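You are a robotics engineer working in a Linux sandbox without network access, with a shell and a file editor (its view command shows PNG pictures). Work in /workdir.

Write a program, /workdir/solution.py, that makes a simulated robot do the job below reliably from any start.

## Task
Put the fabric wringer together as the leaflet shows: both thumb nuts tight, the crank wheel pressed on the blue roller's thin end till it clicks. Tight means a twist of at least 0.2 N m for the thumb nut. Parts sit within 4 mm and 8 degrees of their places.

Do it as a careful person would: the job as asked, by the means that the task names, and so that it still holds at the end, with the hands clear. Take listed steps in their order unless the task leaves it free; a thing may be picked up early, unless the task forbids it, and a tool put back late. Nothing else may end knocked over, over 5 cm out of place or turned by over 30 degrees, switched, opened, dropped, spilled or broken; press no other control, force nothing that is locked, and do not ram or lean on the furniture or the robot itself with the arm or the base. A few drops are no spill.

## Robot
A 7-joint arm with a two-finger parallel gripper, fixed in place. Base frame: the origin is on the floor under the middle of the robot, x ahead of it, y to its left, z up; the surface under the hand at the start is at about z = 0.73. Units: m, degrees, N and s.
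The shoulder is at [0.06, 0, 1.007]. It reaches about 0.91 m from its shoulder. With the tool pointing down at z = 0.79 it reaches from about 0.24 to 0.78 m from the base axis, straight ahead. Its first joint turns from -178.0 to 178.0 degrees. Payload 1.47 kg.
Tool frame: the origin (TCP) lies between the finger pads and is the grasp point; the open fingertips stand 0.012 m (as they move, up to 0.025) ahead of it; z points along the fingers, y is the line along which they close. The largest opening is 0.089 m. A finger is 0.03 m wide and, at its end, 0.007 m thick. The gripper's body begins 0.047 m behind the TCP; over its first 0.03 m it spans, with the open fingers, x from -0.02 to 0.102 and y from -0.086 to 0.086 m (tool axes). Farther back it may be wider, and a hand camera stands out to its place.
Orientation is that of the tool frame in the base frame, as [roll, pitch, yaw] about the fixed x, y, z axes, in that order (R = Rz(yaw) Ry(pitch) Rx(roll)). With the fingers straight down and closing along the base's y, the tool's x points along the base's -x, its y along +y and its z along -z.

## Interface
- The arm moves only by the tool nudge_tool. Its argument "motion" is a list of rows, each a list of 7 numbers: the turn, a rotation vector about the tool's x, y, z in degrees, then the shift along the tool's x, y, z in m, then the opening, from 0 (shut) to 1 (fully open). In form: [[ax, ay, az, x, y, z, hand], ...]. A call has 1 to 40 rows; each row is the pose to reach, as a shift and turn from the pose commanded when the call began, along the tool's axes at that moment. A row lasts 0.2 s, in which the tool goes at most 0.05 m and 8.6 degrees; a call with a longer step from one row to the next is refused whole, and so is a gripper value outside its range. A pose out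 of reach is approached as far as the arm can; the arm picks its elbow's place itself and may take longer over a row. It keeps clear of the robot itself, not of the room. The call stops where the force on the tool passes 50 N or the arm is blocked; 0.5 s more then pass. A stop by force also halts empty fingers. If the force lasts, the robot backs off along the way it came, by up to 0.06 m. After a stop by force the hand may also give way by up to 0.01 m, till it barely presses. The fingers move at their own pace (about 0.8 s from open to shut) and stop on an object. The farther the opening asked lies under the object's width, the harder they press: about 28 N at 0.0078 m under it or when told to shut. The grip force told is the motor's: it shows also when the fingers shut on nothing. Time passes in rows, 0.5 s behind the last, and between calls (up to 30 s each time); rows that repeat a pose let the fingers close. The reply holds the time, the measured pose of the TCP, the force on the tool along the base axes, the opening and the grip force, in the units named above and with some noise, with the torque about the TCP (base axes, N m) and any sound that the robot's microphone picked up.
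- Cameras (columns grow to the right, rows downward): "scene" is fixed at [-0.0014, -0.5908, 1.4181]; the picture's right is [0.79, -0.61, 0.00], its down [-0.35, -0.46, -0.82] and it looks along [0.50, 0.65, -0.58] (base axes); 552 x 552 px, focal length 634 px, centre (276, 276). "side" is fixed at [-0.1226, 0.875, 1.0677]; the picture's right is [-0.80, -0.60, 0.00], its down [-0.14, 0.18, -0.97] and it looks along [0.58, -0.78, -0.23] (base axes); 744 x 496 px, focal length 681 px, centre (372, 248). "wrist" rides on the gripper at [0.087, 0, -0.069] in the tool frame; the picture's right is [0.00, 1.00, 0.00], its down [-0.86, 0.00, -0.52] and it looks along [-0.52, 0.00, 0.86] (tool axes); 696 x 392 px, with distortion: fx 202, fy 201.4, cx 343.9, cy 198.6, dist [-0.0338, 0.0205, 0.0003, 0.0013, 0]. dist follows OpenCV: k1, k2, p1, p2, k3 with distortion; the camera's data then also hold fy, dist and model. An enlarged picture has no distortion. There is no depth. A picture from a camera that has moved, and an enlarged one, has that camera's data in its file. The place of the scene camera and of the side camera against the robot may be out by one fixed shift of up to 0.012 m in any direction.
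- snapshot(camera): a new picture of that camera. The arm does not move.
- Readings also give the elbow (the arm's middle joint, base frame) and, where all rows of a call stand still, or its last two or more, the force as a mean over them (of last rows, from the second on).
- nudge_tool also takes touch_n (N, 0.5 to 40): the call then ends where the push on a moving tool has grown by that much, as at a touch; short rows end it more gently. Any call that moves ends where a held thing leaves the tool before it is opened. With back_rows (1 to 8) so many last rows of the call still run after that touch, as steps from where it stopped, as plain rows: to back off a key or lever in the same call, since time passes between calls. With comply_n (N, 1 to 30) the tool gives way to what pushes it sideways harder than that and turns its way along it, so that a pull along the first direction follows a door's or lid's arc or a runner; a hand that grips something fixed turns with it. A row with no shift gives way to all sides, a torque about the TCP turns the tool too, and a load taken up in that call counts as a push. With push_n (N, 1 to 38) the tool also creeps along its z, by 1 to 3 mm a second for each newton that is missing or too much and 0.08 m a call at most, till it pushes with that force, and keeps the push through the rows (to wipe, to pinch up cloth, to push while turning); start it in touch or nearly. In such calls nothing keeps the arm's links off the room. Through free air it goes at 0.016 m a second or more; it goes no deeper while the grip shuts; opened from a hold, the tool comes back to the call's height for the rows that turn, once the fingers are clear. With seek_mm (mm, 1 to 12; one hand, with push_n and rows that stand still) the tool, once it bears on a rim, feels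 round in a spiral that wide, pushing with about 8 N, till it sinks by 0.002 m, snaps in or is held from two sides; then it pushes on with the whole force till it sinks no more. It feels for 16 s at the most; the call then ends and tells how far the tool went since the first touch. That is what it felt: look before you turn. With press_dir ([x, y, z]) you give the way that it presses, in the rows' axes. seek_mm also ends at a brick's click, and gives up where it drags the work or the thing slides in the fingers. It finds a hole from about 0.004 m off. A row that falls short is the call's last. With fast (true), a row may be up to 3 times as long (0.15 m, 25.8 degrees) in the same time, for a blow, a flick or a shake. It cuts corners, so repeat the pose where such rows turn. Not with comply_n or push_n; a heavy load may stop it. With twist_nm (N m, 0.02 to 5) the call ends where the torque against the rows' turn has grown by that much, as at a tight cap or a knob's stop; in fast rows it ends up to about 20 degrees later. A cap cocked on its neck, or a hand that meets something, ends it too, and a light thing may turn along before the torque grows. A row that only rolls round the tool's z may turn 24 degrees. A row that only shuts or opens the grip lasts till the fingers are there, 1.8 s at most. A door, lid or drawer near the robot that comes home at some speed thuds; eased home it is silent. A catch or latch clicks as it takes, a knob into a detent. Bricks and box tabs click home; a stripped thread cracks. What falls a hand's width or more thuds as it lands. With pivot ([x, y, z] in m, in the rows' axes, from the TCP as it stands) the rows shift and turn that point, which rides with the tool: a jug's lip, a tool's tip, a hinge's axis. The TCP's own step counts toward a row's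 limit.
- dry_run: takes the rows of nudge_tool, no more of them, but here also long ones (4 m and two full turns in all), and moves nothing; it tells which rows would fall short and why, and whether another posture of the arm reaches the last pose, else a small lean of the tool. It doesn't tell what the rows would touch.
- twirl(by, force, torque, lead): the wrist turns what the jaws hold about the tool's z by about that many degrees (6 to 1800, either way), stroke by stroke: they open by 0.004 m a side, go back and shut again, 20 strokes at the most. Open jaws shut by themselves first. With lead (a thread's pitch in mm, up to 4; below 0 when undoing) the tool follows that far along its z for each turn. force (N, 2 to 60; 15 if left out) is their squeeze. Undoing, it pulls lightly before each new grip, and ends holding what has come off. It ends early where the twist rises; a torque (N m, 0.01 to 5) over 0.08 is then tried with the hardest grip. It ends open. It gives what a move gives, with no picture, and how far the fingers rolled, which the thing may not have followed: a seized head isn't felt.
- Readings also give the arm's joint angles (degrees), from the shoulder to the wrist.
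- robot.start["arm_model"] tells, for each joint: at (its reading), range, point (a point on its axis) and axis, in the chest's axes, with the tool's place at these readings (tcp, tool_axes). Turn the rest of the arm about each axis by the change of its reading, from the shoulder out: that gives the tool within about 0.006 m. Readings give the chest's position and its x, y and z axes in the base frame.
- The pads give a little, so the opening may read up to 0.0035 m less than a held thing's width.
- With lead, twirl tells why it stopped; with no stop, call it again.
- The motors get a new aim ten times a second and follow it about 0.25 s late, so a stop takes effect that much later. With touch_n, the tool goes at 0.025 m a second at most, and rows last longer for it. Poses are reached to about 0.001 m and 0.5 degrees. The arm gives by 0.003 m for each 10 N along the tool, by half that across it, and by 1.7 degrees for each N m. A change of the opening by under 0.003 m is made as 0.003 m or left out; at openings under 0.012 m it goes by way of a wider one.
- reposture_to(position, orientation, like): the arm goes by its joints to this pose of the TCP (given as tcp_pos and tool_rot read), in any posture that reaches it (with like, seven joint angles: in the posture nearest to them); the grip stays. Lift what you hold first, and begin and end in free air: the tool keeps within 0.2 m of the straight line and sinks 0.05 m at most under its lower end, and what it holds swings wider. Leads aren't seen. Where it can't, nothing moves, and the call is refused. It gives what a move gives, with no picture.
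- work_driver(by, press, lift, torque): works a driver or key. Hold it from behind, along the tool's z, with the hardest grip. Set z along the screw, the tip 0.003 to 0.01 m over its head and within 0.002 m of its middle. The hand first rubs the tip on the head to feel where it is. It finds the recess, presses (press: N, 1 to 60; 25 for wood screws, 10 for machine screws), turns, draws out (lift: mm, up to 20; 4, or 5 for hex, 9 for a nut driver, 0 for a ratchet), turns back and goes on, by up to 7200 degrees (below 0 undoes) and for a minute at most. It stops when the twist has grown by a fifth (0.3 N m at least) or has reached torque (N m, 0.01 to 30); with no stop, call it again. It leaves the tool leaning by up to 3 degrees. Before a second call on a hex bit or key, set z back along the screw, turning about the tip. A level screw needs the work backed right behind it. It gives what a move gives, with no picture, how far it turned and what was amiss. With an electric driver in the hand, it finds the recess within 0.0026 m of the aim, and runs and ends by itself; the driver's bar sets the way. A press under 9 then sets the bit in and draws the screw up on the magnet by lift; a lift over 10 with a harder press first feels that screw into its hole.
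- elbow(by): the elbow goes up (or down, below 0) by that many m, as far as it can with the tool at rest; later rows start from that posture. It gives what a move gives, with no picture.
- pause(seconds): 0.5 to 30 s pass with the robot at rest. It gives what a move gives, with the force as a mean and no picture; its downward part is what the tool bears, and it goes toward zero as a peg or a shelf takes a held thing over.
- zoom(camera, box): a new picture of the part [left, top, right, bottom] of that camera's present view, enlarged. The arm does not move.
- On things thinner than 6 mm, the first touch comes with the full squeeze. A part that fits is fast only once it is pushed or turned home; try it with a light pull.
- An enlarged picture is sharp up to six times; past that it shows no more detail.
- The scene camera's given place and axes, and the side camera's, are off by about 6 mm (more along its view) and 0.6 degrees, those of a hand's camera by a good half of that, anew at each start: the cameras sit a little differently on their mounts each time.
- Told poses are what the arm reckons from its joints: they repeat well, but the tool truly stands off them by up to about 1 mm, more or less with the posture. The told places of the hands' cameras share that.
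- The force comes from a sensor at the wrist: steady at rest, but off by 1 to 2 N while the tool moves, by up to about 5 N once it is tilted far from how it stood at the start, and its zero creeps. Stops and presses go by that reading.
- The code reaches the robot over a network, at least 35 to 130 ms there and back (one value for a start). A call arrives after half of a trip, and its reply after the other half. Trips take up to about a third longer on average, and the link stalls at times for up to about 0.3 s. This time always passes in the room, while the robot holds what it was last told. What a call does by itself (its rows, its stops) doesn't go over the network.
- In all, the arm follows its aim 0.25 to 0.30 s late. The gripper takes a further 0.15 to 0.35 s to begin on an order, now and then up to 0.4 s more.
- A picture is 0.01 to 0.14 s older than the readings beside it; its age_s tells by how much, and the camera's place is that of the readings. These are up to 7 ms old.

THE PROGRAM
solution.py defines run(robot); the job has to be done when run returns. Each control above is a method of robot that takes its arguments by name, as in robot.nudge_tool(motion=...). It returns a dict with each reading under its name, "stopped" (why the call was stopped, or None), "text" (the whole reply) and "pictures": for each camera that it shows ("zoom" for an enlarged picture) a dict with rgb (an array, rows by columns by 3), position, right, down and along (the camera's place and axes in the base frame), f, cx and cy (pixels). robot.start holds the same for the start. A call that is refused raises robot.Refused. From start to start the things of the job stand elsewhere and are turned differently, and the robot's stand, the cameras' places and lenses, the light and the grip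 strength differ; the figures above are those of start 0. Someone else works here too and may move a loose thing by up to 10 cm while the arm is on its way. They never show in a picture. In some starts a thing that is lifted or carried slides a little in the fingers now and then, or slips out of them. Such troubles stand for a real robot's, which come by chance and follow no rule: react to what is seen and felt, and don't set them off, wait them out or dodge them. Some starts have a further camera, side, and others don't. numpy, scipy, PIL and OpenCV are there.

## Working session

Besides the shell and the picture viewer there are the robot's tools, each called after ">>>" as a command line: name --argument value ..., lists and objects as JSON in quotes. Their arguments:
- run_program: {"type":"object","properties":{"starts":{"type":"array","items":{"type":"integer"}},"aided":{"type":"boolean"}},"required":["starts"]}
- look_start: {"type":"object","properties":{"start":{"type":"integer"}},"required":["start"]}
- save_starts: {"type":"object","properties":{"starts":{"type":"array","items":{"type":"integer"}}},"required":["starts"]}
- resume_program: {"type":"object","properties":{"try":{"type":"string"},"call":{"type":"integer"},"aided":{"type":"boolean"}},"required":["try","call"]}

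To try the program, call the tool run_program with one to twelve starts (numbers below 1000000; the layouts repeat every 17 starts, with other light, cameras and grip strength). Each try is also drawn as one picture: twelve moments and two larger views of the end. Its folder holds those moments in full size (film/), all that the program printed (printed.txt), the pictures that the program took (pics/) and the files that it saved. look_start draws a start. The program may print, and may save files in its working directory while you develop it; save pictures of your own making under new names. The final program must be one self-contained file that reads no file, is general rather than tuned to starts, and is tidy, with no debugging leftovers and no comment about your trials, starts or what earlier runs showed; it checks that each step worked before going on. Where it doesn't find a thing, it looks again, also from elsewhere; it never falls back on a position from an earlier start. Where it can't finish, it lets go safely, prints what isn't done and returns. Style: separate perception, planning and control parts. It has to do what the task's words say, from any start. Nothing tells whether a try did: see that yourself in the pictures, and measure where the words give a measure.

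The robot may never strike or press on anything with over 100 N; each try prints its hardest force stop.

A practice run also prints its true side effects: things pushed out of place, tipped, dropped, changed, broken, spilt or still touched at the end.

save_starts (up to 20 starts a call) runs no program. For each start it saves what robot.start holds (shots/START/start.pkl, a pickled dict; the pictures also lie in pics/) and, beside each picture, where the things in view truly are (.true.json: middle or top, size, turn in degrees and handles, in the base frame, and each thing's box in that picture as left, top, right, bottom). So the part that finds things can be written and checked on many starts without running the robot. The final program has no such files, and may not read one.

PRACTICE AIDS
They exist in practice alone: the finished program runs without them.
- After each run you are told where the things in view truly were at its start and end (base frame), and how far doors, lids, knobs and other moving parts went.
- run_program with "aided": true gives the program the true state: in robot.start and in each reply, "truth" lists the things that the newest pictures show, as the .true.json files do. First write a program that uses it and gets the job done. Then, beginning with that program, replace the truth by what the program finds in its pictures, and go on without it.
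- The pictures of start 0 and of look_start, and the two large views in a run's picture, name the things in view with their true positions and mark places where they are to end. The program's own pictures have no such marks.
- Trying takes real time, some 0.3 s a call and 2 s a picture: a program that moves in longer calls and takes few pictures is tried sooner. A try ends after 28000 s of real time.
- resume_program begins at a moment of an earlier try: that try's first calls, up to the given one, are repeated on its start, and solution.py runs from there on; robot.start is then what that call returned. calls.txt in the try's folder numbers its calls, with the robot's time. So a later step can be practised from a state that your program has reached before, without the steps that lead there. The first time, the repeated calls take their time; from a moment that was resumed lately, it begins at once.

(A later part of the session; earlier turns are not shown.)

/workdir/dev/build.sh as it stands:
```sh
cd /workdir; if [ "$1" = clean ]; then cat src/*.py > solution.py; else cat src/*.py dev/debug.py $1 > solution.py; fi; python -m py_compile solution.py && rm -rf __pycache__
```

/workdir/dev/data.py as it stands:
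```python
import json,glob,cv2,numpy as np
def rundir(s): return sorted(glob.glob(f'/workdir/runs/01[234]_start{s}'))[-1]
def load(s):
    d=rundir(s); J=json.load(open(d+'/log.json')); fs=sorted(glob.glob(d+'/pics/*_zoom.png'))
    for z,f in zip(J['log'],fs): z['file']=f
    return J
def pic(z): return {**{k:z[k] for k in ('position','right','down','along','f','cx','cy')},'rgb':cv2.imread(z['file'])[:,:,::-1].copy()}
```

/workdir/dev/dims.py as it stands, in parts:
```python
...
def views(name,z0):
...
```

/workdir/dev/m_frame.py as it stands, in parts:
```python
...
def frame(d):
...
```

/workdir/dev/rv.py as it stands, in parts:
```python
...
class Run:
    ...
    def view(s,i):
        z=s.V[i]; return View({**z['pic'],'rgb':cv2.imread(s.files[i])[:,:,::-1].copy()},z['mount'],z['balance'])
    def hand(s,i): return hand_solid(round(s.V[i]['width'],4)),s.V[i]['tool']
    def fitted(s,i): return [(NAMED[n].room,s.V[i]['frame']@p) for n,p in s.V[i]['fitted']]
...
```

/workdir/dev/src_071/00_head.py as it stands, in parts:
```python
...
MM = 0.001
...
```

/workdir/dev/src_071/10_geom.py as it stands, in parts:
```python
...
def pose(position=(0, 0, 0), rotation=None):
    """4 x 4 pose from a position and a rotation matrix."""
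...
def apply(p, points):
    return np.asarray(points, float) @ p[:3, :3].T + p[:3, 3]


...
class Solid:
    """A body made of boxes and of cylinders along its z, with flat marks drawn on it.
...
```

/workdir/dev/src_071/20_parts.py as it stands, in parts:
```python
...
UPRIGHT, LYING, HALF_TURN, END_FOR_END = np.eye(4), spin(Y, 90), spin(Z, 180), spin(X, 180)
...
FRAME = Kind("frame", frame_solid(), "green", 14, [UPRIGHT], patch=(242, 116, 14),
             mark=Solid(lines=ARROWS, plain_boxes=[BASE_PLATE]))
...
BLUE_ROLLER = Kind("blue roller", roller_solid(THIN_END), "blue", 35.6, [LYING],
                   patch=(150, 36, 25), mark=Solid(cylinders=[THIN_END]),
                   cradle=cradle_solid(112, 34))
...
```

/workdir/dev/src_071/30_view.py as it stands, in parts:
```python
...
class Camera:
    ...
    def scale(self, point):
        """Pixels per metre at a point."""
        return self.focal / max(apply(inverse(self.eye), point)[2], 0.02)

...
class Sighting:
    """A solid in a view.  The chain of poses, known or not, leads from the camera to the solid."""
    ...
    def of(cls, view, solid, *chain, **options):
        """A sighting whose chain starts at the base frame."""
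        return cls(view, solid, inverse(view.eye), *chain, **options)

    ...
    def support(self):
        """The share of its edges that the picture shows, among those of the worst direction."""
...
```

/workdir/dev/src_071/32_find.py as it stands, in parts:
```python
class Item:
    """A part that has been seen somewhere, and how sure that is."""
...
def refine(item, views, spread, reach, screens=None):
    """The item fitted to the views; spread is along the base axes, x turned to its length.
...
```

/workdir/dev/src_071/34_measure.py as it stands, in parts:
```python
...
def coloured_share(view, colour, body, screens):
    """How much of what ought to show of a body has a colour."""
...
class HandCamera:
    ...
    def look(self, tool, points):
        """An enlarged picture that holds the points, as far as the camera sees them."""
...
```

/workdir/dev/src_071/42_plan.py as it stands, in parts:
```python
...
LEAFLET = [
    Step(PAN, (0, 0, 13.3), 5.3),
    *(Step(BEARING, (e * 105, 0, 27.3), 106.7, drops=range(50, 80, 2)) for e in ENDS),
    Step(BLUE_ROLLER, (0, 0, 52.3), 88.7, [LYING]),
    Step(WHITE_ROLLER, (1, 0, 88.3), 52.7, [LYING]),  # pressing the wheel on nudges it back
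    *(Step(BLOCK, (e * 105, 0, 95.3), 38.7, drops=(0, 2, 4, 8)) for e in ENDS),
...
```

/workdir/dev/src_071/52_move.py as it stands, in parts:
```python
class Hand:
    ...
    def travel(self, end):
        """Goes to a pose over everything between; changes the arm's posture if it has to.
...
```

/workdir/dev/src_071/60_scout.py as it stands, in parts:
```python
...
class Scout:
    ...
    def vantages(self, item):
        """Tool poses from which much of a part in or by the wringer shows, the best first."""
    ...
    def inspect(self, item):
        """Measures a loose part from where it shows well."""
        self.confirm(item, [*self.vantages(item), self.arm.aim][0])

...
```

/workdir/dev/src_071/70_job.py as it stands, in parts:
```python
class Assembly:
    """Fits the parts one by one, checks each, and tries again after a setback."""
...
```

```bash
cd /workdir && ls runs/071_start178 && ls runs/071_start178/pics | head -40 | tr '\n' ' ' && grep -n zoom runs/071_start178/calls.txt | head -40 | tr '\n' ';' && cat dev/debug.py && cat dev/x_7.py && cat dev/lib.py && ls runs | tr '\n' ' '
```

```text
calls.txt
film
film.png
pics
printed.txt
solution.py
000_scene.json 000_scene.png 000_side.json 000_side.png 000_wrist.json 000_wrist.png 002_zoom.json 002_zoom.png 006_zoom.json 006_zoom.png 009_zoom.json 009_zoom.png 013_zoom.json 013_zoom.png 016_zoom.json 016_zoom.png 027_zoom.json 027_zoom.png 031_zoom.json 031_zoom.png 035_zoom.json 035_zoom.png 039_zoom.json 039_zoom.png 042_zoom.json 042_zoom.png 049_zoom.json 049_zoom.png 056_zoom.json 056_zoom.png 075_zoom.json 075_zoom.png 079_zoom.json 079_zoom.png 082_zoom.json 082_zoom.png 089_zoom.json 089_zoom.png 096_zoom.json 096_zoom.png 2:2 2.9 s zoom;5:5 6.4 s zoom;8:8 11.1 s zoom;11:11 15.2 s zoom;14:14 19.3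 s zoom;22:22 40.2 s zoom;25:25 46.8 s zoom;28:28 54.6 s zoom;31:31 66.3 s zoom;34:34 68.5 s zoom;40:40 75.2 s zoom;45:45 84.8 s zoom;60:60 114.2 s zoom;63:63 122.6 s zoom;66:66 124.5 s zoom;72:72 131.3 s zoom;78:78 138.3 s zoom;80:80 140.3 s zoom;90:90 154.5 s zoom;93:93 162.3 s zoom;96:96 164.2 s zoom;102:102 171.1 s zoom;108:108 178.4 s zoom;110:110 180.5 s zoom;120:120 194.6 s zoom;123:123 202.2 s zoom;126:126 204.0 s zoom;129:129 207.1 s zoom;132:132 209.2 s zoom;138:138 216.2 s zoom;143:143 225.3 s zoom;145:145 227.8 s zoom;156:156 248.2 s zoom;159:159 254.5 s zoom;162:162 256.4 s zoom;168:168 263.9 s zoom;172:172 269.9 s zoom;174:174 271.9 s zoom;185:185 288.9 s zoom;188:188 294.8 s zoom;

# ---------------- development logging ----------------
import time as _time, pickle as _pickle, traceback as _tb, sys as _sys, os as _os
np.set_printoptions(precision=1,suppress=True,linewidth=200)
class _D: log=None; n=0; A=None; truth=None; views=[]; t=0; robot=None
def L(*a): print(f'{_D.n} {_D.t:.0f}s',*a,file=_D.log,flush=True)
_KIND={'wringer frame':FRAME,'drip pan':PAN,'blue drive roller':BLUE_ROLLER,'white roller':WHITE_ROLLER,'top bar':BAR,'brass bearing':BEARING,'pressure block':BLOCK,'red spring':SPRING,'guide rod':ROD,'thumb nut':NUT,'crank wheel':WHEEL}
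class _Robot:
    def __init__(s,r): s.r=r; s.start=r.start; s.Refused=r.Refused
    def __getattr__(s,name):
        def call(**k):
            r=getattr(s.r,name)(**k); _D.n+=1; _D.t=r.get('time_s',_D.t)
            if name=='zoom':
                if 'truth' in r: _D.truth=r['truth'] if isinstance(r['truth'],list) else r['truth']['things']
                z=r['pictures']['zoom']; A=_D.A
                _D.views.append(dict(n=_D.n,pic={q:z[q] for q in z if q!='rgb'},tool=A.arm.tool,width=A.arm.width,mount=A.scout.camera.mount,balance=A.scout.camera.balance,frame=A.bench.frame,height=A.bench.height,
                  fitted=[(q.name,p) for q,p in A.bench.fitted],loose=[(i.kind.name,i.pose,i.merit) for i in A.bench.loose],load=A.hand.load and (A.hand.load.kind.name,A.hand.load.pose),truth=_D.truth,by=_sys._getframe(3).f_code.co_name))
            odd=[l for l in r.get('text','').split('\n') if l.startswith('heard') or 'out of reach' in l or 'leant' in l or (l.startswith('hardest') and l!=getattr(_D,'hard',''))]
            for l in odd:
                if l.startswith('hardest'): _D.hard=l
            if (r.get('stopped') and 'as much as was asked' not in r['stopped']) or (odd and name!='dry_run'): L('  !',name,r.get('stopped'),*odd)
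            if name=='dry_run' and 'every row is in reach' not in r['text']: L('  dry',r['text'][:160])
            return r
        return call
def _true(kind,near):
    c=[t for t in _D.truth or [] if _KIND.get(t['name']) is kind]
    if not c: return ''
    t=min(c,key=lambda t:np.linalg.norm(t['centre']-near)); return f"true{(t['centre']-near)*1e3} tilt{t['tilt']}"
def _wrap(cls,name,after=None,before=None):
    f=getattr(cls,name) if cls else globals()[name]
    def g(*a,**k):
        b=before(*a,**k) if before else None
        r=f(*a,**k)
        if after: after(r,b,*a,**k)
        return r
    setattr(cls,name,g) if cls else globals().__setitem__(name,g)
def _d(a,b): m=inverse(a)@b; return f'{m[:3,3]*1e3}{rotation_vector(m[:3,:3])}'
def _tilt(T): return round(angle_between(T[:3,2],-Z))
def _fr(s):
    p=inverse(_D.A.bench.frame)@s.tool if _D.A.bench.frame is not None else s.tool
    return p[:3,3]*1e3
_wrap(Scout,'calibrate',lambda r,b,s,f:L('calib',_d(np.eye(4),s.camera.mount),s.bench.frame[:3,3]*1e3))
_wrap(Scout,'touch_base',lambda r,b,s:L('touch',_d(np.eye(4),s.camera.mount),s.bench.frame[:3,3]*1e3))
_wrap(Scout,'survey',lambda r,b,s,*a,**k:L('survey',*[f'{i.kind.name.split()[-1]}{i.merit*100:.0f}' for i in s.bench.loose]))
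_wrap(Scout,'confirm',lambda r,b,s,i,o:L(' confirm',i.kind.name,f'pic{len(_D.views)-1}',_d(b,i.pose),'up',round(i.pose[2,2],2),'z',round((i.pose[2,3]-s.bench.height)*1e3,1),_true(i.kind,i.middle)),lambda s,i,o:i.pose)

def _ml(r,l,T,tag):
    mid=np.vstack(l.kind.room.hulls); mid=(mid.min(0)+mid.max(0))/2; c=[t for t in _D.truth or [] if _KIND.get(t['name']) is l.kind]; e=''
    if c: t=min(c,key=lambda t:np.linalg.norm(t['centre']-T[:3,3])); e=f"true{(apply(inverse(T),t['centre'])-apply(r.pose,mid))*1e3} tilt{t['tilt']}"
    L('  load',f'pic{len(_D.views)-1}',round(r.merit,2),_d(pose(.015*Z),r.pose@inverse(l.pose)@pose(.015*Z)),e,tag)
_wrap(Hold,'__init__',lambda r,b,s,l,v,T,*a:_ml(s.load,l,T,f'hold {s.looks[1].merit:.2f}'))
_wrap(Hold,'review',lambda r,b,s,v,T,*a:_ml(r[0],s.load,T,'SLID' if r[1] else ''))
_wrap(None,'locate',lambda r,b,*a:L('  locate',r and (r.kind.name,round(float(r.merit),2))))
_refine=refine
def refine(item,*a,**k):
    r=_refine(item,*a,**k); _D.last=r; return r
_wrap(Scout,'track_frame',lambda r,b,s,v,*a:L('  frame',f'pic{len(_D.views)-1}',round(_D.last.merit,2),round(_D.last.share,2),_d(b,_D.last.pose)),lambda s,v,*a:s.bench.frame)
_D.rec=[]
_wrap(None,'recognise',lambda r,b,*a:_D.rec.append((len(_D.views)-1,r.merit)))
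def _sf(r,b,s,st):
    per={}
    for p,m in _D.rec: per.setdefault(p,[]).append(m)
    _D.rec=[]
    L(' fitted',st.kind.name,round(r[0],2),r[1] and _d(s.bench.frame@st.seats[0],r[1].pose),*[f'pic{p}:{m[0]:.2f}/{max(m[1:]):.2f}' for p,m in per.items()],_true(st.kind,apply(s.bench.frame@st.seats[0],st.kind.solid.middle)))
_wrap(Scout,'sight_fitted',_sf)
_wrap(Arm,'feel',lambda r,b,s,t,*a:L('  feel',r,'from',b[0],'at',_fr(s),'off',_D.A.bench.frame[:3,:3].T@(s.tool[:3,3]-t[:3,3])*1e3,'F',s.force-b[1],'T',np.round((s.torque-b[2])*100),'w',s.width),lambda s,t,*a:(_D.A.bench.frame[:3,:3].T@(s.tool[:3,3]-s.aim[:3,3])*1e3,s.force,s.torque))
_wrap(Arm,'push',lambda r,b,s,d,n,k=0:L('  push',n,k,s.text.split('stopped')[-1][:150].replace('\n',' ') if k else '','at',_fr(s),'F',s.force-b[0],'T',np.round((s.torque-b[1])*100),'turn',rotation_vector(s.tool[:3,:3]@b[2][:3,:3].T),'w',s.width),lambda s,*a:(s.force,s.torque,s.tool))
_wrap(Assembly,'ease_in',lambda r,b,s,st,seat,rise:L('  ease',r,round(rise*1e3,1),(apply(inverse(s.bench.frame)@s.arm.tool,s.hand.load.pose[:3,3])-seat[:3,3])*1e3))
_wrap(Arm,'twirl',lambda r,b,s,*a:L('  twirl',r,_fr(s),))
_wrap(Arm,'reposture',lambda r,b,s,*a:L('  reposture',r,s.joints))
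_wrap(Hand,'grip',None,lambda s,i,p:L(' pick',i.kind.name,'cost',round(p.cost,1),'tilt',_tilt(p.pick),_tilt(p.goal@p.grip.pose),'drop',round(p.drop*1e3),'open',round(p.opening*1e3),s.arm.joints.round()))
_NAMED={k.name:k for k in [FRAME]+LONG_KINDS+SMALL_KINDS}
_D.states={}; _D.resume=None
def _items(l): return [(i.kind.name,i.pose,i.merit) for i in l]
def _state(A):
    b=A.bench; c=A.scout.camera
    return dict(start=_D.start,tool0=_D.tool0,mount=c.mount,balance=c.balance,bench={k:v for k,v in b.__dict__.items() if k not in('fitted','loose','fixtures','overturned')},
      fitted=[(k.name,p) for k,p in b.fitted],loose=_items(b.loose),doubted=_items(A.scout.doubted),
      cradles=[(next((k.name for k in LONG_KINDS if k.cradle is s),None),p) for s,p in b.fixtures],aim=A.arm.aim,opening=A.arm.opening)
def _step(s,st):
    L('STEP',st.kind.name,s.attempt)
    if not s.hand.load: _D.states[_D.n]=_pickle.dumps(_state(s))
_wrap(Assembly,'fit',None,_step)
_wrap(Assembly,'take_note',None,lambda s,e:L('SETBACK',_sys.exc_info()[1],[f.name for f in _tb.extract_tb(_sys.exc_info()[2]) if f.name!='g'][1:]))
_init=Assembly.__init__
def _i(s,r):
    S=_D.resume; _D.A=s
    if S is None:
        w=r.start['pictures']['wrist']
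        _D.start={k:r.start[k] for k in('arm_model','chest position','chest axes')}; _D.start['pictures']={'wrist':{k:w[k] for k in w if k!='rgb'}}
        _init(s,r); _D.tool0=s.arm.tool; return
    _D.start=S['start']; _D.tool0=S['tool0']
    r.start={**r.r.pause(seconds=0.5),**S['start']}; _D.n+=1; r.start['pictures']={'wrist':{**S['start']['pictures']['wrist'],'rgb':np.full((392,696,3),128,np.uint8)}}
    _init(s,r); c=s.scout.camera; c.told=inverse(S['tool0'])@c.lens.told; s.planner.eye=c.told[:3,3]; c.mount=S['mount']; c.balance=S['balance']
    b=s.bench; b.__dict__.update(S['bench']); b.fitted=[(_NAMED[n],p) for n,p in S['fitted']]
    b.loose,s.scout.doubted=([Item(_NAMED[n],p,m) for n,p,m in S[k]] for k in('loose','doubted'))
    b.fixtures=[(_NAMED[n].cradle if n else STAND,p) for n,p in S['cradles']]; s.arm.aim=S['aim']; s.arm.opening=S['opening']
    s.get_ready=lambda:None
Assembly.__init__=_i
_run=run
def run(robot):
    _D.log=open('log.txt','w'); t0=_time.time()
    try: _run(_Robot(robot))
    finally:
        _pickle.dump(_D.views,open('views.pkl','wb')); _pickle.dump(_D.states,open('states.pkl','wb')); print('real',round(_time.time()-t0),'cpu',round(_time.process_time()))
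_wrap(Hand,'drag',lambda r,b,s,i,t,w:L(' drag',i.kind.name,w*1e3))
_wrap(Scout,'inspect',None,lambda s,i:L(' inspect',i.kind.name))
_wrap(Assembly,'set_down',None,lambda s,g:L(' set_down',g[:3,3]*1e3))
_wrap(Scout,'refind_frame',lambda r,b,s:L(' refind',_d(b,s.bench.frame)),lambda s:s.bench.frame)
_wrap(Scout,'feel_floor',lambda r,b,s:L('  floor',round(r*1e3,1)))
_wrap(Arm,'rub',lambda r,b,s,*a:L('  rub',_fr(s),s.force-b),lambda s,*a:s.force)
_wrap(Assembly,'turn_wringer',lambda r,b,s,g:L(' turned',_d(g,s.bench.frame),_true(FRAME,s.bench.frame[:3,3]+.08*Z)))
_wrap(None,'skew',lambda r,b,*a:L('  skew',round(r,1),a,_D.A.arm.force,_D.A.arm.torque))
_wrap(Scout,'search_wringer',lambda r,b,s,k:L('in wringer',*[f'{i.kind.name.split()[-1]}{i.merit*100:.0f}{apply(inverse(s.bench.frame),i.middle)*1e3}{_true(k,i.middle)}' for i in s.bench.loose if i.kind is k]))
_fit=Assembly.fit
def _skip(s,st):
    if _D.resume is not None and LEAFLET.index(st)<len(s.bench.fitted): return
    _fit(s,st)
Assembly.fit=_skip
_fit2=Assembly.fit
def _f(s,st):
    if LEAFLET.index(st)<3: _fit2(s,st)
Assembly.fit=_f
Assembly.TRIES=3
_nudge=Arm.follow
def _fo(s,*a,**k):
    r=_nudge(s,*a,**k)
    if 104<_D.n<125: L('    follow',_fr(s),'F',s.force,'w',round(s.width*1e3,1),_true(FRAME,s.tool[:3,3]*0))
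    return r
Arm.follow=_fo
import sys,glob,time,pickle,json; sys.path.insert(0,'/workdir/dev')
for _f in sorted(glob.glob('/workdir/src/*.py')): exec(compile(open(_f).read(),_f,'exec'))
from data import *
np.set_printoptions(precision=2,suppress=True,linewidth=170)
KIND={'wringer frame':FRAME,'drip pan':PAN,'blue drive roller':BLUE_ROLLER,'white roller':WHITE_ROLLER,'top bar':BAR,'brass bearing':BEARING,'pressure block':BLOCK,'red spring':SPRING,'guide rod':ROD,'thumb nut':NUT,'crank wheel':WHEEL}
def truepose(t):
    k=KIND[t['name']]
    if k in(BLUE_ROLLER,WHITE_ROLLER,ROD): R=turn(Z,t['yaw']+90)@turn(Y,90)
    else: R=turn(Z,t['yaw'])
    mid=k.solid.middle.copy()
    if k is FRAME: mid[2]=0.08
    return pose(np.array(t['centre'])-R@mid,R)
def overlay(view,sightings,gain=1.2):
    im=np.clip(view.rgb[:,:,::-1]*float(gain),0,255).astype(np.uint8).copy()
    for s in sightings:
        for p in s.trace()[1]:
            x,y=int(p[0]),int(p[1])
            if 1<=x<im.shape[1] and 0<=y<im.shape[0]: im[y,x]=(255,0,255); im[y,x-1]=(255,255,255)
    return im
def sheet(ims,cols,out='/workdir/dev/m.png',scale=1):
    if scale!=1: ims=[cv2.resize(i,None,fx=scale,fy=scale,interpolation=cv2.INTER_AREA) for i in ims]
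    H=max(i.shape[0] for i in ims); W=max(i.shape[1] for i in ims); M=np.zeros(((len(ims)+cols-1)//cols*H,cols*W,3),np.uint8)
    for k,i in enumerate(ims): M[k//cols*H:k//cols*H+i.shape[0],k%cols*W:k%cols*W+i.shape[1]]=i if i.ndim==3 else i[...,None]
    cv2.imwrite(out,M)
def label(im,t): cv2.putText(im,str(t),(3,14),0,.5,(255,255,0),1); return im
002_start0 003_start0 004_start0 005_start0 006_start0 007_start0 008_start0 009_start0 010_start0 011_start0 012_start14 012_start7 013_start0 013_start1 013_start2 013_start3 013_start4 013_start5 013_start6 013_start8 014_start10 014_start11 014_start12 014_start13 014_start15 014_start16 014_start9 015_start5 016_start0 017_start0 018_start0 019_start0 020_start0 021_start0 022_start0 022_start15 023_start0 023_start15 023_start5 023_start9 024_start0 025_start0 026_start15 027_start1 027_start14 027_start16 027_start2 027_start3 027_start4 027_start7 027_start9 028_start14 028_start16 028_start2 028_start4 028_start5 028_start7 029_start1 029_start14 029_start16 029_start2 029_start7 030_start14 030_start16 030_start2 030_start7 031_start0 031_start12 031_start5 031_start6 031_start7 031_start9 032_start12 033_start20 033_start21 033_start25 033_start27 033_start28 033_start30 033_start32 034_start32 035_start35 035_start37 035_start38 035_start42 035_start44 035_start47 035_start49 036_start49 037_start51 037_start56 037_start57 037_start60 037_start62 038_start51 038_start56 038_start57 038_start62 039_start70 039_start71 039_start75 039_start76 039_start80 039_start82 039_start84 040_start84 041_start71 042_start100 042_start85 042_start86 042_start89 042_start90 042_start91 042_start94 042_start95 042_start96 042_start98 043_start100 044_start100 045_start100 046_start102 046_start104 046_start105 046_start108 046_start109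 046_start112 046_start114 046_start116 046_start117 046_start118 047_start117 049_start117 050_start117 051_start114 052_start114 054_start114 055_start114 056_start120 056_start123 056_start124 056_start127 056_start128 056_start130 056_start131 056_start132 056_start134 056_start138 058_start120 059_start139 059_start140 059_start142 059_start145 060_start140 060_start141 060_start142 060_start145 061_start146 061_start147 061_start148 061_start149 062_start146 063_start86 064_start91 065_start150 065_start151 065_start152 065_start153 065_start154 065_start155 065_start156 065_start157 065_start158 065_start159 066_start160 066_start161 066_start162 066_start163 066_start164 066_start165 066_start166 067_start162 068_start162 069_start162 070_start80 071_start177 071_start178 071_start179 071_start180 071_start181 071_start182 071_start183 071_start184 071_start185 071_start186 
```

```bash
cd /workdir/dev && cat > t_end.py <<'E'
exec(open('/workdir/dev/rv.py').read())
rows=[]
for d in sorted(glob.glob('/workdir/runs/0[3-6]*/views.pkl')):
    name=d.split('/')[-2]
    try: R=Run(name)
    except Exception as e: continue
    for i,z in enumerate(R.V):
        if z.get('by')=='sight_fitted' and len(z['fitted'])==3 and z['frame'] is not None:
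            v=R.view(i); scr=[R.hand(i),(FRAME.solid,z['frame']),*R.fitted(i)]
            seat=z['frame']@LEAFLET[3].seats[0]; out=[]
            for p in (seat,seat@END_FOR_END):
                it=refine(Item(BLUE_ROLLER,p),[v],(1.2,.7,.4,.3,.3,.5),3*MM,[scr])
                m=Sighting.of(v,BLUE_ROLLER.mark,it.pose,screens=scr)
                out+=[it.merit,m.support(),m.share,coloured_share(v,'steel',(BLUE_ROLLER.mark,it.pose),scr),coloured_share(v,'table',(BLUE_ROLLER.mark,it.pose),scr)]
            print(name,i,np.array(out),round(v.scale(seat[:3,3])/1e3,1))
E
OMP_NUM_THREADS=1 python t_end.py | awk 'NR%2==0' | head -50
```

```text
Traceback (most recent call last):
  File "/workdir/dev/t_end.py", line 9, in <module>
    v=R.view(i); scr=[R.hand(i),(FRAME.solid,z['frame']),*R.fitted(i)]
  File "<string>", line 7, in view
IndexError: list index out of range
```

```bash
cd /workdir/dev && sed -i 's/    except Exception as e: continue/    except Exception as e: continue\n    if len(R.files)!=len(R.V): continue/' t_end.py && OMP_NUM_THREADS=1 python t_end.py | head -60
```

```text
059_start139 42 [0.71 0.34 0.72 0.65 0.58 0.7  0.12 0.59 0.29 0.64] 1.3
059_start142 32 [0.75 0.32 1.   0.85 0.7  0.75 0.12 1.   0.22 0.91] 1.1
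059_start145 32 [0.86 0.69 1.   0.61 0.87 0.79 0.1  1.   0.2  0.93] 1.1
061_start147 75 [0.44 0.1  1.   0.   1.   0.42 0.05 1.   0.   1.  ] 1.1
061_start147 76 [0.39 0.19 0.56 0.02 0.93 0.37 0.08 0.52 0.02 1.  ] 1.4
061_start147 77 [0.4  0.26 0.47 0.   0.42 0.41 0.04 0.47 0.05 1.  ] 1.2
061_start147 79 [0.42 0.09 1.   0.   1.   0.42 0.04 1.   0.   1.  ] 1.1
061_start147 80 [0.49 0.18 0.47 0.   0.5  0.5  0.09 0.53 0.04 1.  ] 1.2
061_start147 81 [0.23 0.   0.   0.   0.   0.24 0.   0.   0.   0.  ] 1.3
061_start147 109 [0.86 0.57 1.   0.75 0.77 0.83 0.21 1.   0.17 0.92] 1.1
061_start148 52 [0.8  0.49 1.   0.08 1.   0.76 0.32 1.   0.18 0.95] 1.1
```

```bash
cd /workdir && df -h . | tail -1 && sed -n 1,156p src/52_move.py && cat > dev/x_10.py <<'E'
_TIP=Solid(cylinders=[(0,0,7,100,137.5)])
def ends(s,item,n=3):
    for tool in s.vantages(item)[:n]:
        s.hand.travel(tool)
        for where in (item.pose,item.pose@END_FOR_END):
            s.look(apply(where,_TIP.corners*1.0+0.012*np.sign(_TIP.corners-_TIP.middle)))
_fit2=Assembly.fit
def _f(s,st):
    k=LEAFLET.index(st)
    if k==3:
        item=next(i for i in s.bench.loose if i.kind is BLUE_ROLLER)
        s.scout.inspect(item); ends(s.scout,item)
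    if k in(1,2,3): _fit2(s,st)
    if k==3:
        ends(s.scout,Item(BLUE_ROLLER,s.bench.frame@st.seats[0]))
Assembly.fit=_f
Assembly.TRIES=3
E
bash dev/build.sh dev/x_10.py
```

```text
/dev/vda        252G  5.0G   77G   7% /


class Hand:
    """Takes the hand, and the part in it, through free air and up to things."""

    EASING = 4 * MM  # the arm's give, lifted by this much, takes about 13 N off a heavy thing

    def __init__(self, arm, planner):
        self.arm, self.planner = arm, planner
        self.load = None

    def body(self):
        return hand_solid(round(self.arm.width, 4)), self.arm.tool

    def bodies(self):
        """The hand and its load, as things that hide others."""
        loads = [(self.load.kind.room, self.arm.tool @ self.load.pose)] if self.load else []
        return [self.body(), *loads]

    def cloud(self):
        """Points on the hand and its load, in the tool frame."""
        points = hand_skin(round(max(self.arm.width, self.arm.opening), 3))
        if self.load:
            points = np.vstack([points, apply(self.load.pose, self.load.kind.skin)])
        return points

    def move(self, *waypoints, stride=0.04):
        self.arm.move(*waypoints, stride=min(stride, 0.03) if self.load else stride, hold=1)
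        if self.load and self.arm.width < self.load.kind.across / 2:
            raise Dropped

    def free_pose(self, tool):
        """The nearest pose that is clear of all things and within reach."""
        free = self.planner.within_reach(tool, self.cloud())
        if free is None:
            raise Setback("a place is out of reach")
        return free

    def _path(self, end, inward=0.0):
        joints, strain = self.planner.kinematics.postures([end])
        if not np.isfinite(strain[0]):
            raise Setback("a place is out of reach")
        start, cloud = self.arm.aim, self.cloud()
        return self.planner.path(start, self.arm.joints, end, joints[0], cloud, inward)

    def aloft(self, tool):
        """The same turn of the tool, high up where the arm can swing freely."""
        shoulder = self.planner.kinematics.shoulder
        outward = unit((tool[:3, 3] - shoulder) * (1, 1, 0))
        above = (shoulder + 0.15 * tool[:3, 2]) * (1, 1, 0) + (self.planner.bench.height + 0.32) * Z
        options = [pose(above + radius * outward, tool[:3, :3])
                   for radius in (0.42, 0.5, 0.34, 0.58)]
        return options[np.isfinite(self.planner.kinematics.postures(options)[1]).argmax()]

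    def climb(self):
        """Goes high up, over whatever lies on the way.

        Where the tool can't keep its turn on the way up, the whole arm lifts from the shoulder.
        """
        here, joints, shoulder = self.arm.aim, self.arm.joints, self.planner.kinematics.shoulder
        top = self.aloft(here)
        if self.arm.follow(self.planner.path(here, joints, top, joints, self.cloud())):
            arm = shifted(self.arm.aim, -shoulder)
            lift = math.degrees((top - self.arm.aim)[2, 3] / np.linalg.norm(arm[:3, 3]))
            self.arm.follow([shifted(spin(np.cross(arm[:3, 3], Z), angle) @ arm, shoulder)
                             for angle in np.arange(0, max(lift, 1), 3)])

    def swing(self, end):
        """Goes by the arm's joints, from high up, to a pose that is high up too."""
        here = self.arm.aim[:3, 3]
        plain = self.aloft(pose(here, downward(heading(here - self.planner.kinematics.shoulder))))
        joints, strain = self.planner.kinematics.postures([end, plain])
        if not np.isfinite(strain[0]):
            raise Setback("a place is out of reach")
        if not self.arm.reposture(end, joints[0]):
            if not self.arm.reposture(plain, joints[1]):
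                self.arm.follow([plain])
            if not self.arm.reposture(end, joints[0]):
                raise Setback("the arm finds no way to change its posture")

    def travel(self, end):
        """Goes to a pose over everything between; changes the arm's posture if it has to.

        With a load, which had better not go high up, it tries ways nearer the robot first.
        """
        for inward in (0, 0.04, 0.08, 0.12) if self.load else (0,):
            if self.arm.reaches(path := self._path(end, inward)):
                break
        else:
            self.climb()
            self.swing(self.aloft(end))
            path = self._path(end)
        self.move(*path)

    def rise(self):
        """Goes up till it is clear of all things.  Fingers that have lost their part open first."""
        if not self.load and self.arm.opening == 0 and self.arm.width > 3 * MM:
            self.arm.set_opening(self.arm.width + RELEASE)
        above = self.planner.cleared(self.arm.aim, self.cloud())
        if above[2, 3] > self.arm.aim[2, 3]:
            free = self.planner.within_reach(self.arm.aim, self.cloud())
            straight = free is None or np.hypot(*(free - above)[:2, 3]) > MM
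            self.arm.follow([above if straight else free], stride=0.02)

    def let_go(self, away=None):
        """Opens the fingers a little and draws them back, by a given shift or along themselves."""
        self.load = None
        self.arm.set_opening(self.arm.width + RELEASE + 0.5 * MM)
        away = -0.02 * self.arm.aim[:3, 2] if away is None else away
        self.arm.follow([shifted(self.arm.aim, away)], stride=0.007)
        self.rise()

    def descend(self, tool):
        """Comes straight down on a pose from free air.  Returns whether it has met something."""
        self.travel(self.free_pose(shifted(tool, 0.03 * Z)))
        self.move(shifted(tool, (self.arm.aim[2, 3] - tool[2, 3]) * Z))
        return self.arm.feel(tool, 4)

    def drag(self, item, tool, way):
        """Draws a part along the table, with the shut fingers pressing on its top."""
        self.arm.opening = 0.0
        if (not self.descend(shifted(tool, 8 * MM * Z))
                and self.arm.feel(shifted(tool, -0.018 * Z), 3, 0.003)):
            self.arm.follow([shifted(self.arm.aim, -MM * Z)])
            self.arm.feel(shifted(self.arm.aim, way), 10, 0.004)
            item.pose = shifted(item.pose, 0.75 * way)
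        item.seen_closely = False
        self.rise()

    def slide(self, start, end, width):
        """Grips a heavy thing, takes some of its weight and slides it to another tool pose."""
        self.arm.opening = width + 0.016
        if self.descend(start):
            raise Setback("the fingers met something on the way down")
        self.arm.set_opening(0)
        if abs(self.arm.width - width) < 4 * MM:
            square, end = self.arm.width, shifted(end, self.EASING * Z)
            way = np.sign(rotation_vector(start[:3, :3].T @ end[:3, :3])[2])
            self.arm.follow([shifted(start, self.EASING * Z)])
            if not self.arm.follow([end], stride=0.004, swing=3):
                self.arm.follow([end @ spin(Z, way * skew(square, self.arm.width))], swing=3)
            self.arm.follow([shifted(self.arm.aim, -self.EASING * Z)])
        self.let_go()

    def grip(self, item, plan):
        """Lowers the fingers round a part and closes them."""
        self.descend(plan.pick)
        if self.arm.tool[2, 3] > plan.pick[2, 3] + 2.5 * MM:
            raise Setback("the fingers met something on the way down")
        self.arm.set_opening(0)
        if not -4 * MM < self.arm.width - plan.grip.width < 2 * MM:
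            self.arm.set_opening(plan.opening)
            raise Setback("the fingers didn't close on the part")
        missed = apply(inverse(self.arm.tool), plan.pick[:3, 3]) * (1, 0, 1)
        self.load = Item(item.kind, shifted(inverse(plan.grip.pose), missed))
        self.planner.bench.loose.remove(item)
```

>>> run_program --starts '[178,151,152,155,157,160,163,165]' --aided true

```text
start 178: the program ran to its end; ended at 207 s after 151 calls; force stops 0; side effects: none; picture: runs/072_start178/film.png
truly, at the start (base frame, m): wringer frame middle [0.421, 0.482, 0.819], turned -41.0 degrees; drip pan middle [0.628, 0.189, 0.747], turned -45.0 degrees; blue drive roller middle [0.221, 0.667, 0.764], turned -135.0 degrees; white roller middle [0.265, 0.725, 0.764], turned -135.0 degrees; top bar middle [0.144, 0.603, 0.745], turned -45.0 degrees; brass bearing middle [0.327, 0.286, 0.748], turned -39.0 degrees; pressure block middle [0.224, 0.387, 0.752], turned -175.0 degrees; red spring middle [0.445, 0.274, 0.749], turned -83.0 degrees; guide rod middle [0.667, 0.271, 0.757], turned 45.0 degrees; brass bearing middle [0.279, 0.425, 0.748], turned -78.0 degrees; pressure block middle [0.288, 0.325, 0.752], turned 17.0 degrees; red spring middle [0.327, 0.407, 0.749], turned -102.0 degrees; guide rod middle [0.701, 0.305, 0.757], turned 45.0 degrees; thumb nut middle [0.371, 0.257, 0.746], turned -5.0 degrees; thumb nut middle [0.492, 0.303, 0.746], turned -126.0 degrees; crank wheel middle [0.585, 0.091, 0.767], turned -45.0 degrees
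truly, at the end (base frame, m): wringer frame middle [0.421, 0.482, 0.819], turned -41.0 degrees; drip pan middle [0.628, 0.19, 0.747], turned -45.0 degrees; blue drive roller middle [0.429, 0.476, 0.791], turned -130.0 degrees; white roller middle [0.265, 0.725, 0.764], turned -135.0 degrees; top bar middle [0.144, 0.603, 0.745], turned -45.0 degrees; brass bearing middle [0.341, 0.55, 0.775], turned -41.0 degrees; pressure block middle [0.224, 0.387, 0.752], turned -175.0 degrees; red spring middle [0.445, 0.274, 0.749], turned -83.0 degrees; guide rod middle [0.667, 0.271, 0.757], turned 45.0 degrees; brass bearing middle [0.501, 0.414, 0.775], turned -41.0 degrees; pressure block middle [0.288, 0.325, 0.752], turned 17.0 degrees; red spring middle [0.327, 0.407, 0.749], turned -102.0 degrees; guide rod middle [0.701, 0.305, 0.757], turned 45.0 degrees; thumb nut middle [0.371, 0.257, 0.746], turned -5.0 degrees; thumb nut middle [0.492, 0.303, 0.746], turned -126.0 degrees; crank wheel middle [0.585, 0.091, 0.767], turned -45.0 degrees
Not fitted: blue roller, white roller, pressure block, pressure block, spring, spring, top bar, thumb nut, thumb nut, guide rod, guide rod, crank wheel
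real 246 cpu 37

start 151: the program ran to its end; ended at 264 s after 177 calls; force stops 0; side effects: none; picture: runs/072_start151/film.png
truly, at the start (base frame, m): wringer frame middle [0.402, 0.501, 0.819], turned -45.0 degrees; drip pan middle [0.593, 0.225, 0.747], turned -45.0 degrees; blue drive roller middle [0.186, 0.702, 0.764], turned -135.0 degrees; white roller middle [0.23, 0.76, 0.764], turned -135.0 degrees; top bar middle [0.108, 0.639, 0.745], turned -45.0 degrees; brass bearing middle [0.269, 0.356, 0.748], turned 133.0 degrees; pressure block middle [0.296, 0.32, 0.752], turned 166.0 degrees; red spring middle [0.126, 0.461, 0.749], turned -169.0 degrees; guide rod middle [0.632, 0.306, 0.757], turned 45.0 degrees; brass bearing middle [0.36, 0.26, 0.748], turned -53.0 degrees; pressure block middle [0.269, 0.487, 0.752], turned 128.0 degrees; red spring middle [0.419, 0.319, 0.749], turned 9.0 degrees; guide rod middle [0.665, 0.34, 0.757], turned 45.0 degrees; thumb nut middle [0.313, 0.454, 0.746], turned -58.0 degrees; thumb nut middle [0.486, 0.197, 0.746], turned -45.0 degrees; crank wheel middle [0.55, 0.126, 0.767], turned -45.0 degrees
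truly, at the end (base frame, m): wringer frame middle [0.402, 0.501, 0.819], turned -45.0 degrees; drip pan middle [0.593, 0.225, 0.747], turned -45.0 degrees; blue drive roller middle [0.409, 0.494, 0.791], turned -135.0 degrees; white roller middle [0.23, 0.76, 0.764], turned -135.0 degrees; top bar middle [0.108, 0.639, 0.745], turned -45.0 degrees; brass bearing middle [0.327, 0.575, 0.775], turned -46.0 degrees; pressure block middle [0.296, 0.32, 0.752], turned 166.0 degrees; red spring middle [0.126, 0.461, 0.749], turned -169.0 degrees; guide rod middle [0.632, 0.306, 0.757], turned 45.0 degrees; brass bearing middle [0.477, 0.426, 0.775], turned -45.0 degrees; pressure block middle [0.269, 0.487, 0.752], turned 128.0 degrees; red spring middle [0.419, 0.319, 0.749], turned 9.0 degrees; guide rod middle [0.665, 0.34, 0.757], turned 45.0 degrees; thumb nut middle [0.313, 0.454, 0.746], turned -58.0 degrees; thumb nut middle [0.486, 0.197, 0.746], turned -45.0 degrees; crank wheel middle [0.55, 0.126, 0.767], turned -45.0 degrees
Not fitted: blue roller, white roller, pressure block, pressure block, spring, spring, top bar, thumb nut, thumb nut, guide rod, guide rod, crank wheel
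real 287 cpu 43

start 152: the program ran to its end; ended at 215 s after 145 calls; force stops 0; side effects: none; picture: runs/072_start152/film.png
truly, at the start (base frame, m): wringer frame middle [0.464, 0.313, 0.819], turned -46.0 degrees; drip pan middle [0.652, 0.035, 0.747], turned -46.0 degrees; blue drive roller middle [0.251, 0.517, 0.764], turned -136.0 degrees; white roller middle [0.295, 0.575, 0.764], turned -136.0 degrees; top bar middle [0.172, 0.455, 0.745], turned -46.0 degrees; brass bearing middle [0.219, 0.264, 0.748], turned 54.0 degrees; pressure block middle [0.421, 0.066, 0.752], turned -129.0 degrees; red spring middle [0.318, 0.312, 0.749], turned -164.0 degrees; guide rod middle [0.692, 0.116, 0.757], turned 44.0 degrees; brass bearing middle [0.379, 0.108, 0.748], turned 56.0 degrees; pressure block middle [0.26, 0.304, 0.752], turned 61.0 degrees; red spring middle [0.462, 0.168, 0.749], turned 22.0 degrees; guide rod middle [0.726, 0.15, 0.757], turned 44.0 degrees; thumb nut middle [0.558, 0.188, 0.746], turned -149.0 degrees; thumb nut middle [0.321, 0.127, 0.742], turned 90.0 degrees; crank wheel middle [0.608, -0.063, 0.767], turned -46.0 degrees
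truly, at the end (base frame, m): wringer frame middle [0.464, 0.313, 0.819], turned -46.0 degrees; drip pan middle [0.652, 0.035, 0.747], turned -46.0 degrees; blue drive roller middle [0.47, 0.306, 0.791], turned -136.0 degrees; white roller middle [0.295, 0.575, 0.764], turned -136.0 degrees; top bar middle [0.172, 0.455, 0.745], turned -46.0 degrees; brass bearing middle [0.39, 0.389, 0.775], turned -46.0 degrees; pressure block middle [0.421, 0.066, 0.752], turned -129.0 degrees; red spring middle [0.318, 0.312, 0.749], turned -164.0 degrees; guide rod middle [0.692, 0.116, 0.757], turned 44.0 degrees; brass bearing middle [0.537, 0.238, 0.775], turned 134.0 degrees; pressure block middle [0.26, 0.304, 0.752], turned 61.0 degrees; red spring middle [0.462, 0.168, 0.749], turned 22.0 degrees; guide rod middle [0.726, 0.15, 0.757], turned 44.0 degrees; thumb nut middle [0.558, 0.188, 0.746], turned -149.0 degrees; thumb nut middle [0.321, 0.127, 0.742], turned 90.0 degrees; crank wheel middle [0.608, -0.063, 0.767], turned -46.0 degrees
Not fitted: blue roller, white roller, pressure block, pressure block, spring, spring, top bar, thumb nut, thumb nut, guide rod, guide rod, crank wheel
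real 243 cpu 36

start 155: the program ran to its end; ended at 286 s after 180 calls; force stops 0; side effects: none; picture: runs/072_start155/film.png
truly, at the start (base frame, m): wringer frame middle [0.609, 0.076, 0.819], turned -179.0 degrees; drip pan middle [0.588, -0.34, 0.747], turned -91.0 degrees; blue drive roller middle [0.645, 0.285, 0.764], turned 179.0 degrees; white roller middle [0.717, 0.294, 0.764], turned 179.0 degrees; top bar middle [0.545, 0.296, 0.745], turned -91.0 degrees; brass bearing middle [0.45, 0.059, 0.748], turned 42.0 degrees; pressure block middle [0.451, 0.14, 0.752], turned -154.0 degrees; red spring middle [0.577, -0.177, 0.749], turned 109.0 degrees; guide rod middle [0.673, -0.311, 0.757], turned -1.0 degrees; brass bearing middle [0.56, -0.037, 0.748], turned -5.0 degrees; pressure block middle [0.642, -0.102, 0.752], turned 96.0 degrees; red spring middle [0.405, -0.127, 0.74], turned 167.0 degrees; guide rod middle [0.721, -0.311, 0.757], turned -1.0 degrees; thumb nut middle [0.541, -0.09, 0.746], turned 111.0 degrees; thumb nut middle [0.429, 0.002, 0.746], turned -61.0 degrees; crank wheel middle [0.487, -0.379, 0.767], turned -91.0 degrees
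truly, at the end (base frame, m): wringer frame middle [0.609, 0.076, 0.819], turned -179.0 degrees; drip pan middle [0.588, -0.34, 0.747], turned -91.0 degrees; blue drive roller middle [0.6, 0.076, 0.791], turned 91.0 degrees; white roller middle [0.717, 0.294, 0.764], turned 179.0 degrees; top bar middle [0.545, 0.296, 0.745], turned -91.0 degrees; brass bearing middle [0.715, 0.077, 0.775], turned 1.0 degrees; pressure block middle [0.451, 0.14, 0.752], turned -154.0 degrees; red spring middle [0.577, -0.177, 0.749], turned 109.0 degrees; guide rod middle [0.673, -0.311, 0.757], turned -1.0 degrees; brass bearing middle [0.504, 0.075, 0.775], turned -180.0 degrees; pressure block middle [0.642, -0.102, 0.752], turned 96.0 degrees; red spring middle [0.405, -0.127, 0.74], turned 167.0 degrees; guide rod middle [0.721, -0.311, 0.757], turned -1.0 degrees; thumb nut middle [0.541, -0.09, 0.746], turned 111.0 degrees; thumb nut middle [0.429, 0.002, 0.746], turned -61.0 degrees; crank wheel middle [0.487, -0.379, 0.767], turned -91.0 degrees
Not fitted: blue roller, white roller, pressure block, pressure block, spring, spring, top bar, thumb nut, thumb nut, guide rod, guide rod, crank wheel
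real 320 cpu 52

start 157: the program ran to its end; ended at 224 s after 154 calls; force stops 0; side effects: none; picture: runs/072_start157/film.png
truly, at the start (base frame, m): wringer frame middle [0.485, 0.43, 0.819], turned -46.0 degrees; drip pan middle [0.67, 0.151, 0.747], turned -46.0 degrees; blue drive roller middle [0.273, 0.636, 0.764], turned -136.0 degrees; white roller middle [0.318, 0.693, 0.764], turned -136.0 degrees; top bar middle [0.194, 0.574, 0.745], turned -46.0 degrees; brass bearing middle [0.409, 0.375, 0.748], turned -96.0 degrees; pressure block middle [0.413, 0.183, 0.752], turned 32.0 degrees; red spring middle [0.271, 0.358, 0.749], turned 29.0 degrees; guide rod middle [0.711, 0.232, 0.757], turned 44.0 degrees; brass bearing middle [0.262, 0.426, 0.748], turned 163.0 degrees; pressure block middle [0.421, 0.323, 0.752], turned -38.0 degrees; red spring middle [0.375, 0.256, 0.749], turned 40.0 degrees; guide rod middle [0.745, 0.265, 0.757], turned 44.0 degrees; thumb nut middle [0.449, 0.211, 0.746], turned 82.0 degrees; thumb nut middle [0.464, 0.28, 0.746], turned -124.0 degrees; crank wheel middle [0.626, 0.053, 0.767], turned -46.0 degrees
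truly, at the end (base frame, m): wringer frame middle [0.485, 0.43, 0.819], turned -46.0 degrees; drip pan middle [0.67, 0.151, 0.747], turned -46.0 degrees; blue drive roller middle [0.491, 0.423, 0.791], turned -136.0 degrees; white roller middle [0.318, 0.694, 0.764], turned -136.0 degrees; top bar middle [0.194, 0.574, 0.745], turned -46.0 degrees; brass bearing middle [0.412, 0.506, 0.775], turned 134.0 degrees; pressure block middle [0.413, 0.183, 0.752], turned 32.0 degrees; red spring middle [0.271, 0.358, 0.749], turned 29.0 degrees; guide rod middle [0.711, 0.232, 0.757], turned 44.0 degrees; brass bearing middle [0.558, 0.355, 0.775], turned 134.0 degrees; pressure block middle [0.421, 0.323, 0.752], turned -38.0 degrees; red spring middle [0.375, 0.256, 0.749], turned 40.0 degrees; guide rod middle [0.745, 0.265, 0.757], turned 44.0 degrees; thumb nut middle [0.449, 0.211, 0.746], turned 82.0 degrees; thumb nut middle [0.464, 0.28, 0.746], turned -124.0 degrees; crank wheel middle [0.626, 0.053, 0.767], turned -46.0 degrees
Not fitted: blue roller, white roller, pressure block, pressure block, spring, spring, top bar, thumb nut, thumb nut, guide rod, guide rod, crank wheel
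real 263 cpu 39

start 160: the program ran to its end; ended at 259 s after 175 calls; force stops 0; side effects: none; picture: runs/072_start160/film.png
truly, at the start (base frame, m): wringer frame middle [0.403, -0.302, 0.819], turned -136.0 degrees; drip pan middle [0.124, -0.489, 0.747], turned -136.0 degrees; blue drive roller middle [0.608, -0.09, 0.764], turned 134.0 degrees; white roller middle [0.665, -0.134, 0.764], turned 134.0 degrees; top bar middle [0.545, -0.011, 0.745], turned -136.0 degrees; brass bearing middle [0.172, -0.23, 0.748], turned 180.0 degrees; pressure block middle [0.317, -0.249, 0.752], turned -104.0 degrees; red spring middle [0.351, -0.012, 0.737], turned -136.0 degrees; guide rod middle [0.205, -0.529, 0.757], turned -46.0 degrees; brass bearing middle [0.275, -0.295, 0.748], turned 144.0 degrees; pressure block middle [0.227, -0.181, 0.752], turned 41.0 degrees; red spring middle [0.385, -0.172, 0.749], turned 128.0 degrees; guide rod middle [0.239, -0.564, 0.757], turned -46.0 degrees; thumb nut middle [0.23, -0.356, 0.746], turned 83.0 degrees; thumb nut middle [0.261, -0.134, 0.746], turned -102.0 degrees; crank wheel middle [0.026, -0.445, 0.767], turned -136.0 degrees
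truly, at the end (base frame, m): wringer frame middle [0.403, -0.302, 0.819], turned -136.0 degrees; drip pan middle [0.124, -0.489, 0.747], turned -136.0 degrees; blue drive roller middle [0.395, -0.309, 0.791], turned 134.0 degrees; white roller middle [0.665, -0.134, 0.764], turned 134.0 degrees; top bar middle [0.545, -0.011, 0.745], turned -136.0 degrees; brass bearing middle [0.479, -0.229, 0.775], turned -136.0 degrees; pressure block middle [0.317, -0.249, 0.752], turned -104.0 degrees; red spring middle [0.351, -0.012, 0.737], turned -136.0 degrees; guide rod middle [0.205, -0.529, 0.757], turned -46.0 degrees; brass bearing middle [0.327, -0.375, 0.775], turned -135.0 degrees; pressure block middle [0.227, -0.181, 0.752], turned 41.0 degrees; red spring middle [0.385, -0.172, 0.749], turned 128.0 degrees; guide rod middle [0.239, -0.564, 0.757], turned -46.0 degrees; thumb nut middle [0.23, -0.356, 0.746], turned 83.0 degrees; thumb nut middle [0.261, -0.134, 0.746], turned -102.0 degrees; crank wheel middle [0.026, -0.445, 0.767], turned -136.0 degrees
bearing: it has slid in the fingers
Not fitted: blue roller, white roller, pressure block, pressure block, spring, spring, top bar, thumb nut, thumb nut, guide rod, guide rod, crank wheel
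real 293 cpu 44

start 163: the program ran to its end; ended at 224 s after 151 calls; force stops 0; side effects: none; picture: runs/072_start163/film.png
truly, at the start (base frame, m): wringer frame middle [0.477, 0.431, 0.819], turned -45.0 degrees; drip pan middle [0.666, 0.155, 0.747], turned -45.0 degrees; blue drive roller middle [0.262, 0.634, 0.764], turned -135.0 degrees; white roller middle [0.306, 0.692, 0.764], turned -135.0 degrees; top bar middle [0.184, 0.571, 0.745], turned -45.0 degrees; brass bearing middle [0.345, 0.434, 0.748], turned -169.0 degrees; pressure block middle [0.307, 0.472, 0.752], turned 139.0 degrees; red spring middle [0.415, 0.336, 0.749], turned 64.0 degrees; guide rod middle [0.706, 0.236, 0.757], turned 45.0 degrees; brass bearing middle [0.435, 0.162, 0.748], turned -165.0 degrees; pressure block middle [0.349, 0.267, 0.752], turned -176.0 degrees; red spring middle [0.305, 0.326, 0.749], turned -7.0 degrees; guide rod middle [0.74, 0.269, 0.757], turned 45.0 degrees; thumb nut middle [0.377, 0.374, 0.746], turned 179.0 degrees; thumb nut middle [0.559, 0.128, 0.746], turned -45.0 degrees; crank wheel middle [0.623, 0.056, 0.767], turned -45.0 degrees
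truly, at the end (base frame, m): wringer frame middle [0.477, 0.431, 0.819], turned -45.0 degrees; drip pan middle [0.666, 0.155, 0.747], turned -45.0 degrees; blue drive roller middle [0.484, 0.424, 0.791], turned -135.0 degrees; white roller middle [0.307, 0.692, 0.764], turned -135.0 degrees; top bar middle [0.184, 0.571, 0.745], turned -45.0 degrees; brass bearing middle [0.55, 0.356, 0.775], turned 134.0 degrees; pressure block middle [0.307, 0.472, 0.752], turned 139.0 degrees; red spring middle [0.415, 0.336, 0.749], turned 64.0 degrees; guide rod middle [0.706, 0.236, 0.757], turned 45.0 degrees; brass bearing middle [0.403, 0.506, 0.775], turned 135.0 degrees; pressure block middle [0.349, 0.267, 0.752], turned -176.0 degrees; red spring middle [0.305, 0.326, 0.749], turned -7.0 degrees; guide rod middle [0.74, 0.269, 0.757], turned 45.0 degrees; thumb nut middle [0.377, 0.374, 0.746], turned 179.0 degrees; thumb nut middle [0.559, 0.128, 0.746], turned -45.0 degrees; crank wheel middle [0.623, 0.056, 0.767], turned -45.0 degrees
Not fitted: blue roller, white roller, pressure block, pressure block, spring, spring, top bar, thumb nut, thumb nut, guide rod, guide rod, crank wheel
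real 259 cpu 36

start 165: the program ran to its end; ended at 179 s after 111 calls; force stops 0; side effects: none; picture: runs/072_start165/film.png
truly, at the start (base frame, m): wringer frame middle [0.494, 0.342, 0.819], turned 41.0 degrees; drip pan middle [0.628, 0.119, 0.747], turned -45.0 degrees; blue drive roller middle [0.221, 0.596, 0.764], turned -135.0 degrees; white roller middle [0.265, 0.654, 0.764], turned -135.0 degrees; top bar middle [0.144, 0.532, 0.745], turned -45.0 degrees; brass bearing middle [0.269, 0.371, 0.748], turned -42.0 degrees; pressure block middle [0.363, 0.419, 0.752], turned -179.0 degrees; red spring middle [0.377, 0.185, 0.749], turned -125.0 degrees; guide rod middle [0.667, 0.2, 0.757], turned 45.0 degrees; brass bearing middle [0.332, 0.344, 0.748], turned 23.0 degrees; pressure block middle [0.294, 0.404, 0.752], turned 28.0 degrees; red spring middle [0.521, 0.231, 0.749], turned 146.0 degrees; guide rod middle [0.701, 0.234, 0.757], turned 45.0 degrees; thumb nut middle [0.237, 0.308, 0.746], turned 175.0 degrees; thumb nut middle [0.521, 0.091, 0.746], turned -45.0 degrees; crank wheel middle [0.585, 0.02, 0.767], turned -45.0 degrees
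truly, at the end (base frame, m): wringer frame middle [0.494, 0.342, 0.819], turned 41.0 degrees; drip pan middle [0.628, 0.119, 0.747], turned -45.0 degrees; blue drive roller middle [0.221, 0.596, 0.764], turned -135.0 degrees; white roller middle [0.265, 0.654, 0.764], turned -135.0 degrees; top bar middle [0.144, 0.532, 0.745], turned -45.0 degrees; brass bearing middle [0.268, 0.372, 0.748], turned -43.0 degrees; pressure block middle [0.363, 0.419, 0.752], turned -179.0 degrees; red spring middle [0.377, 0.185, 0.749], turned -125.0 degrees; guide rod middle [0.667, 0.2, 0.757], turned 45.0 degrees; brass bearing middle [0.332, 0.344, 0.748], turned 23.0 degrees; pressure block middle [0.294, 0.404, 0.752], turned 28.0 degrees; red spring middle [0.521, 0.231, 0.749], turned 146.0 degrees; guide rod middle [0.701, 0.234, 0.757], turned 45.0 degrees; thumb nut middle [0.237, 0.308, 0.746], turned 175.0 degrees; thumb nut middle [0.521, 0.091, 0.746], turned -45.0 degrees; crank wheel middle [0.585, 0.02, 0.767], turned -45.0 degrees
bearing: it has slid in the fingers
bearing: it has slid in the fingers
bearing: it has slid in the fingers
Not fitted: drip pan, bearing, bearing, blue roller, white roller, pressure block, pressure block, spring, spring, top bar, thumb nut, thumb nut, guide rod, guide rod, crank wheel
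real 212 cpu 36
```

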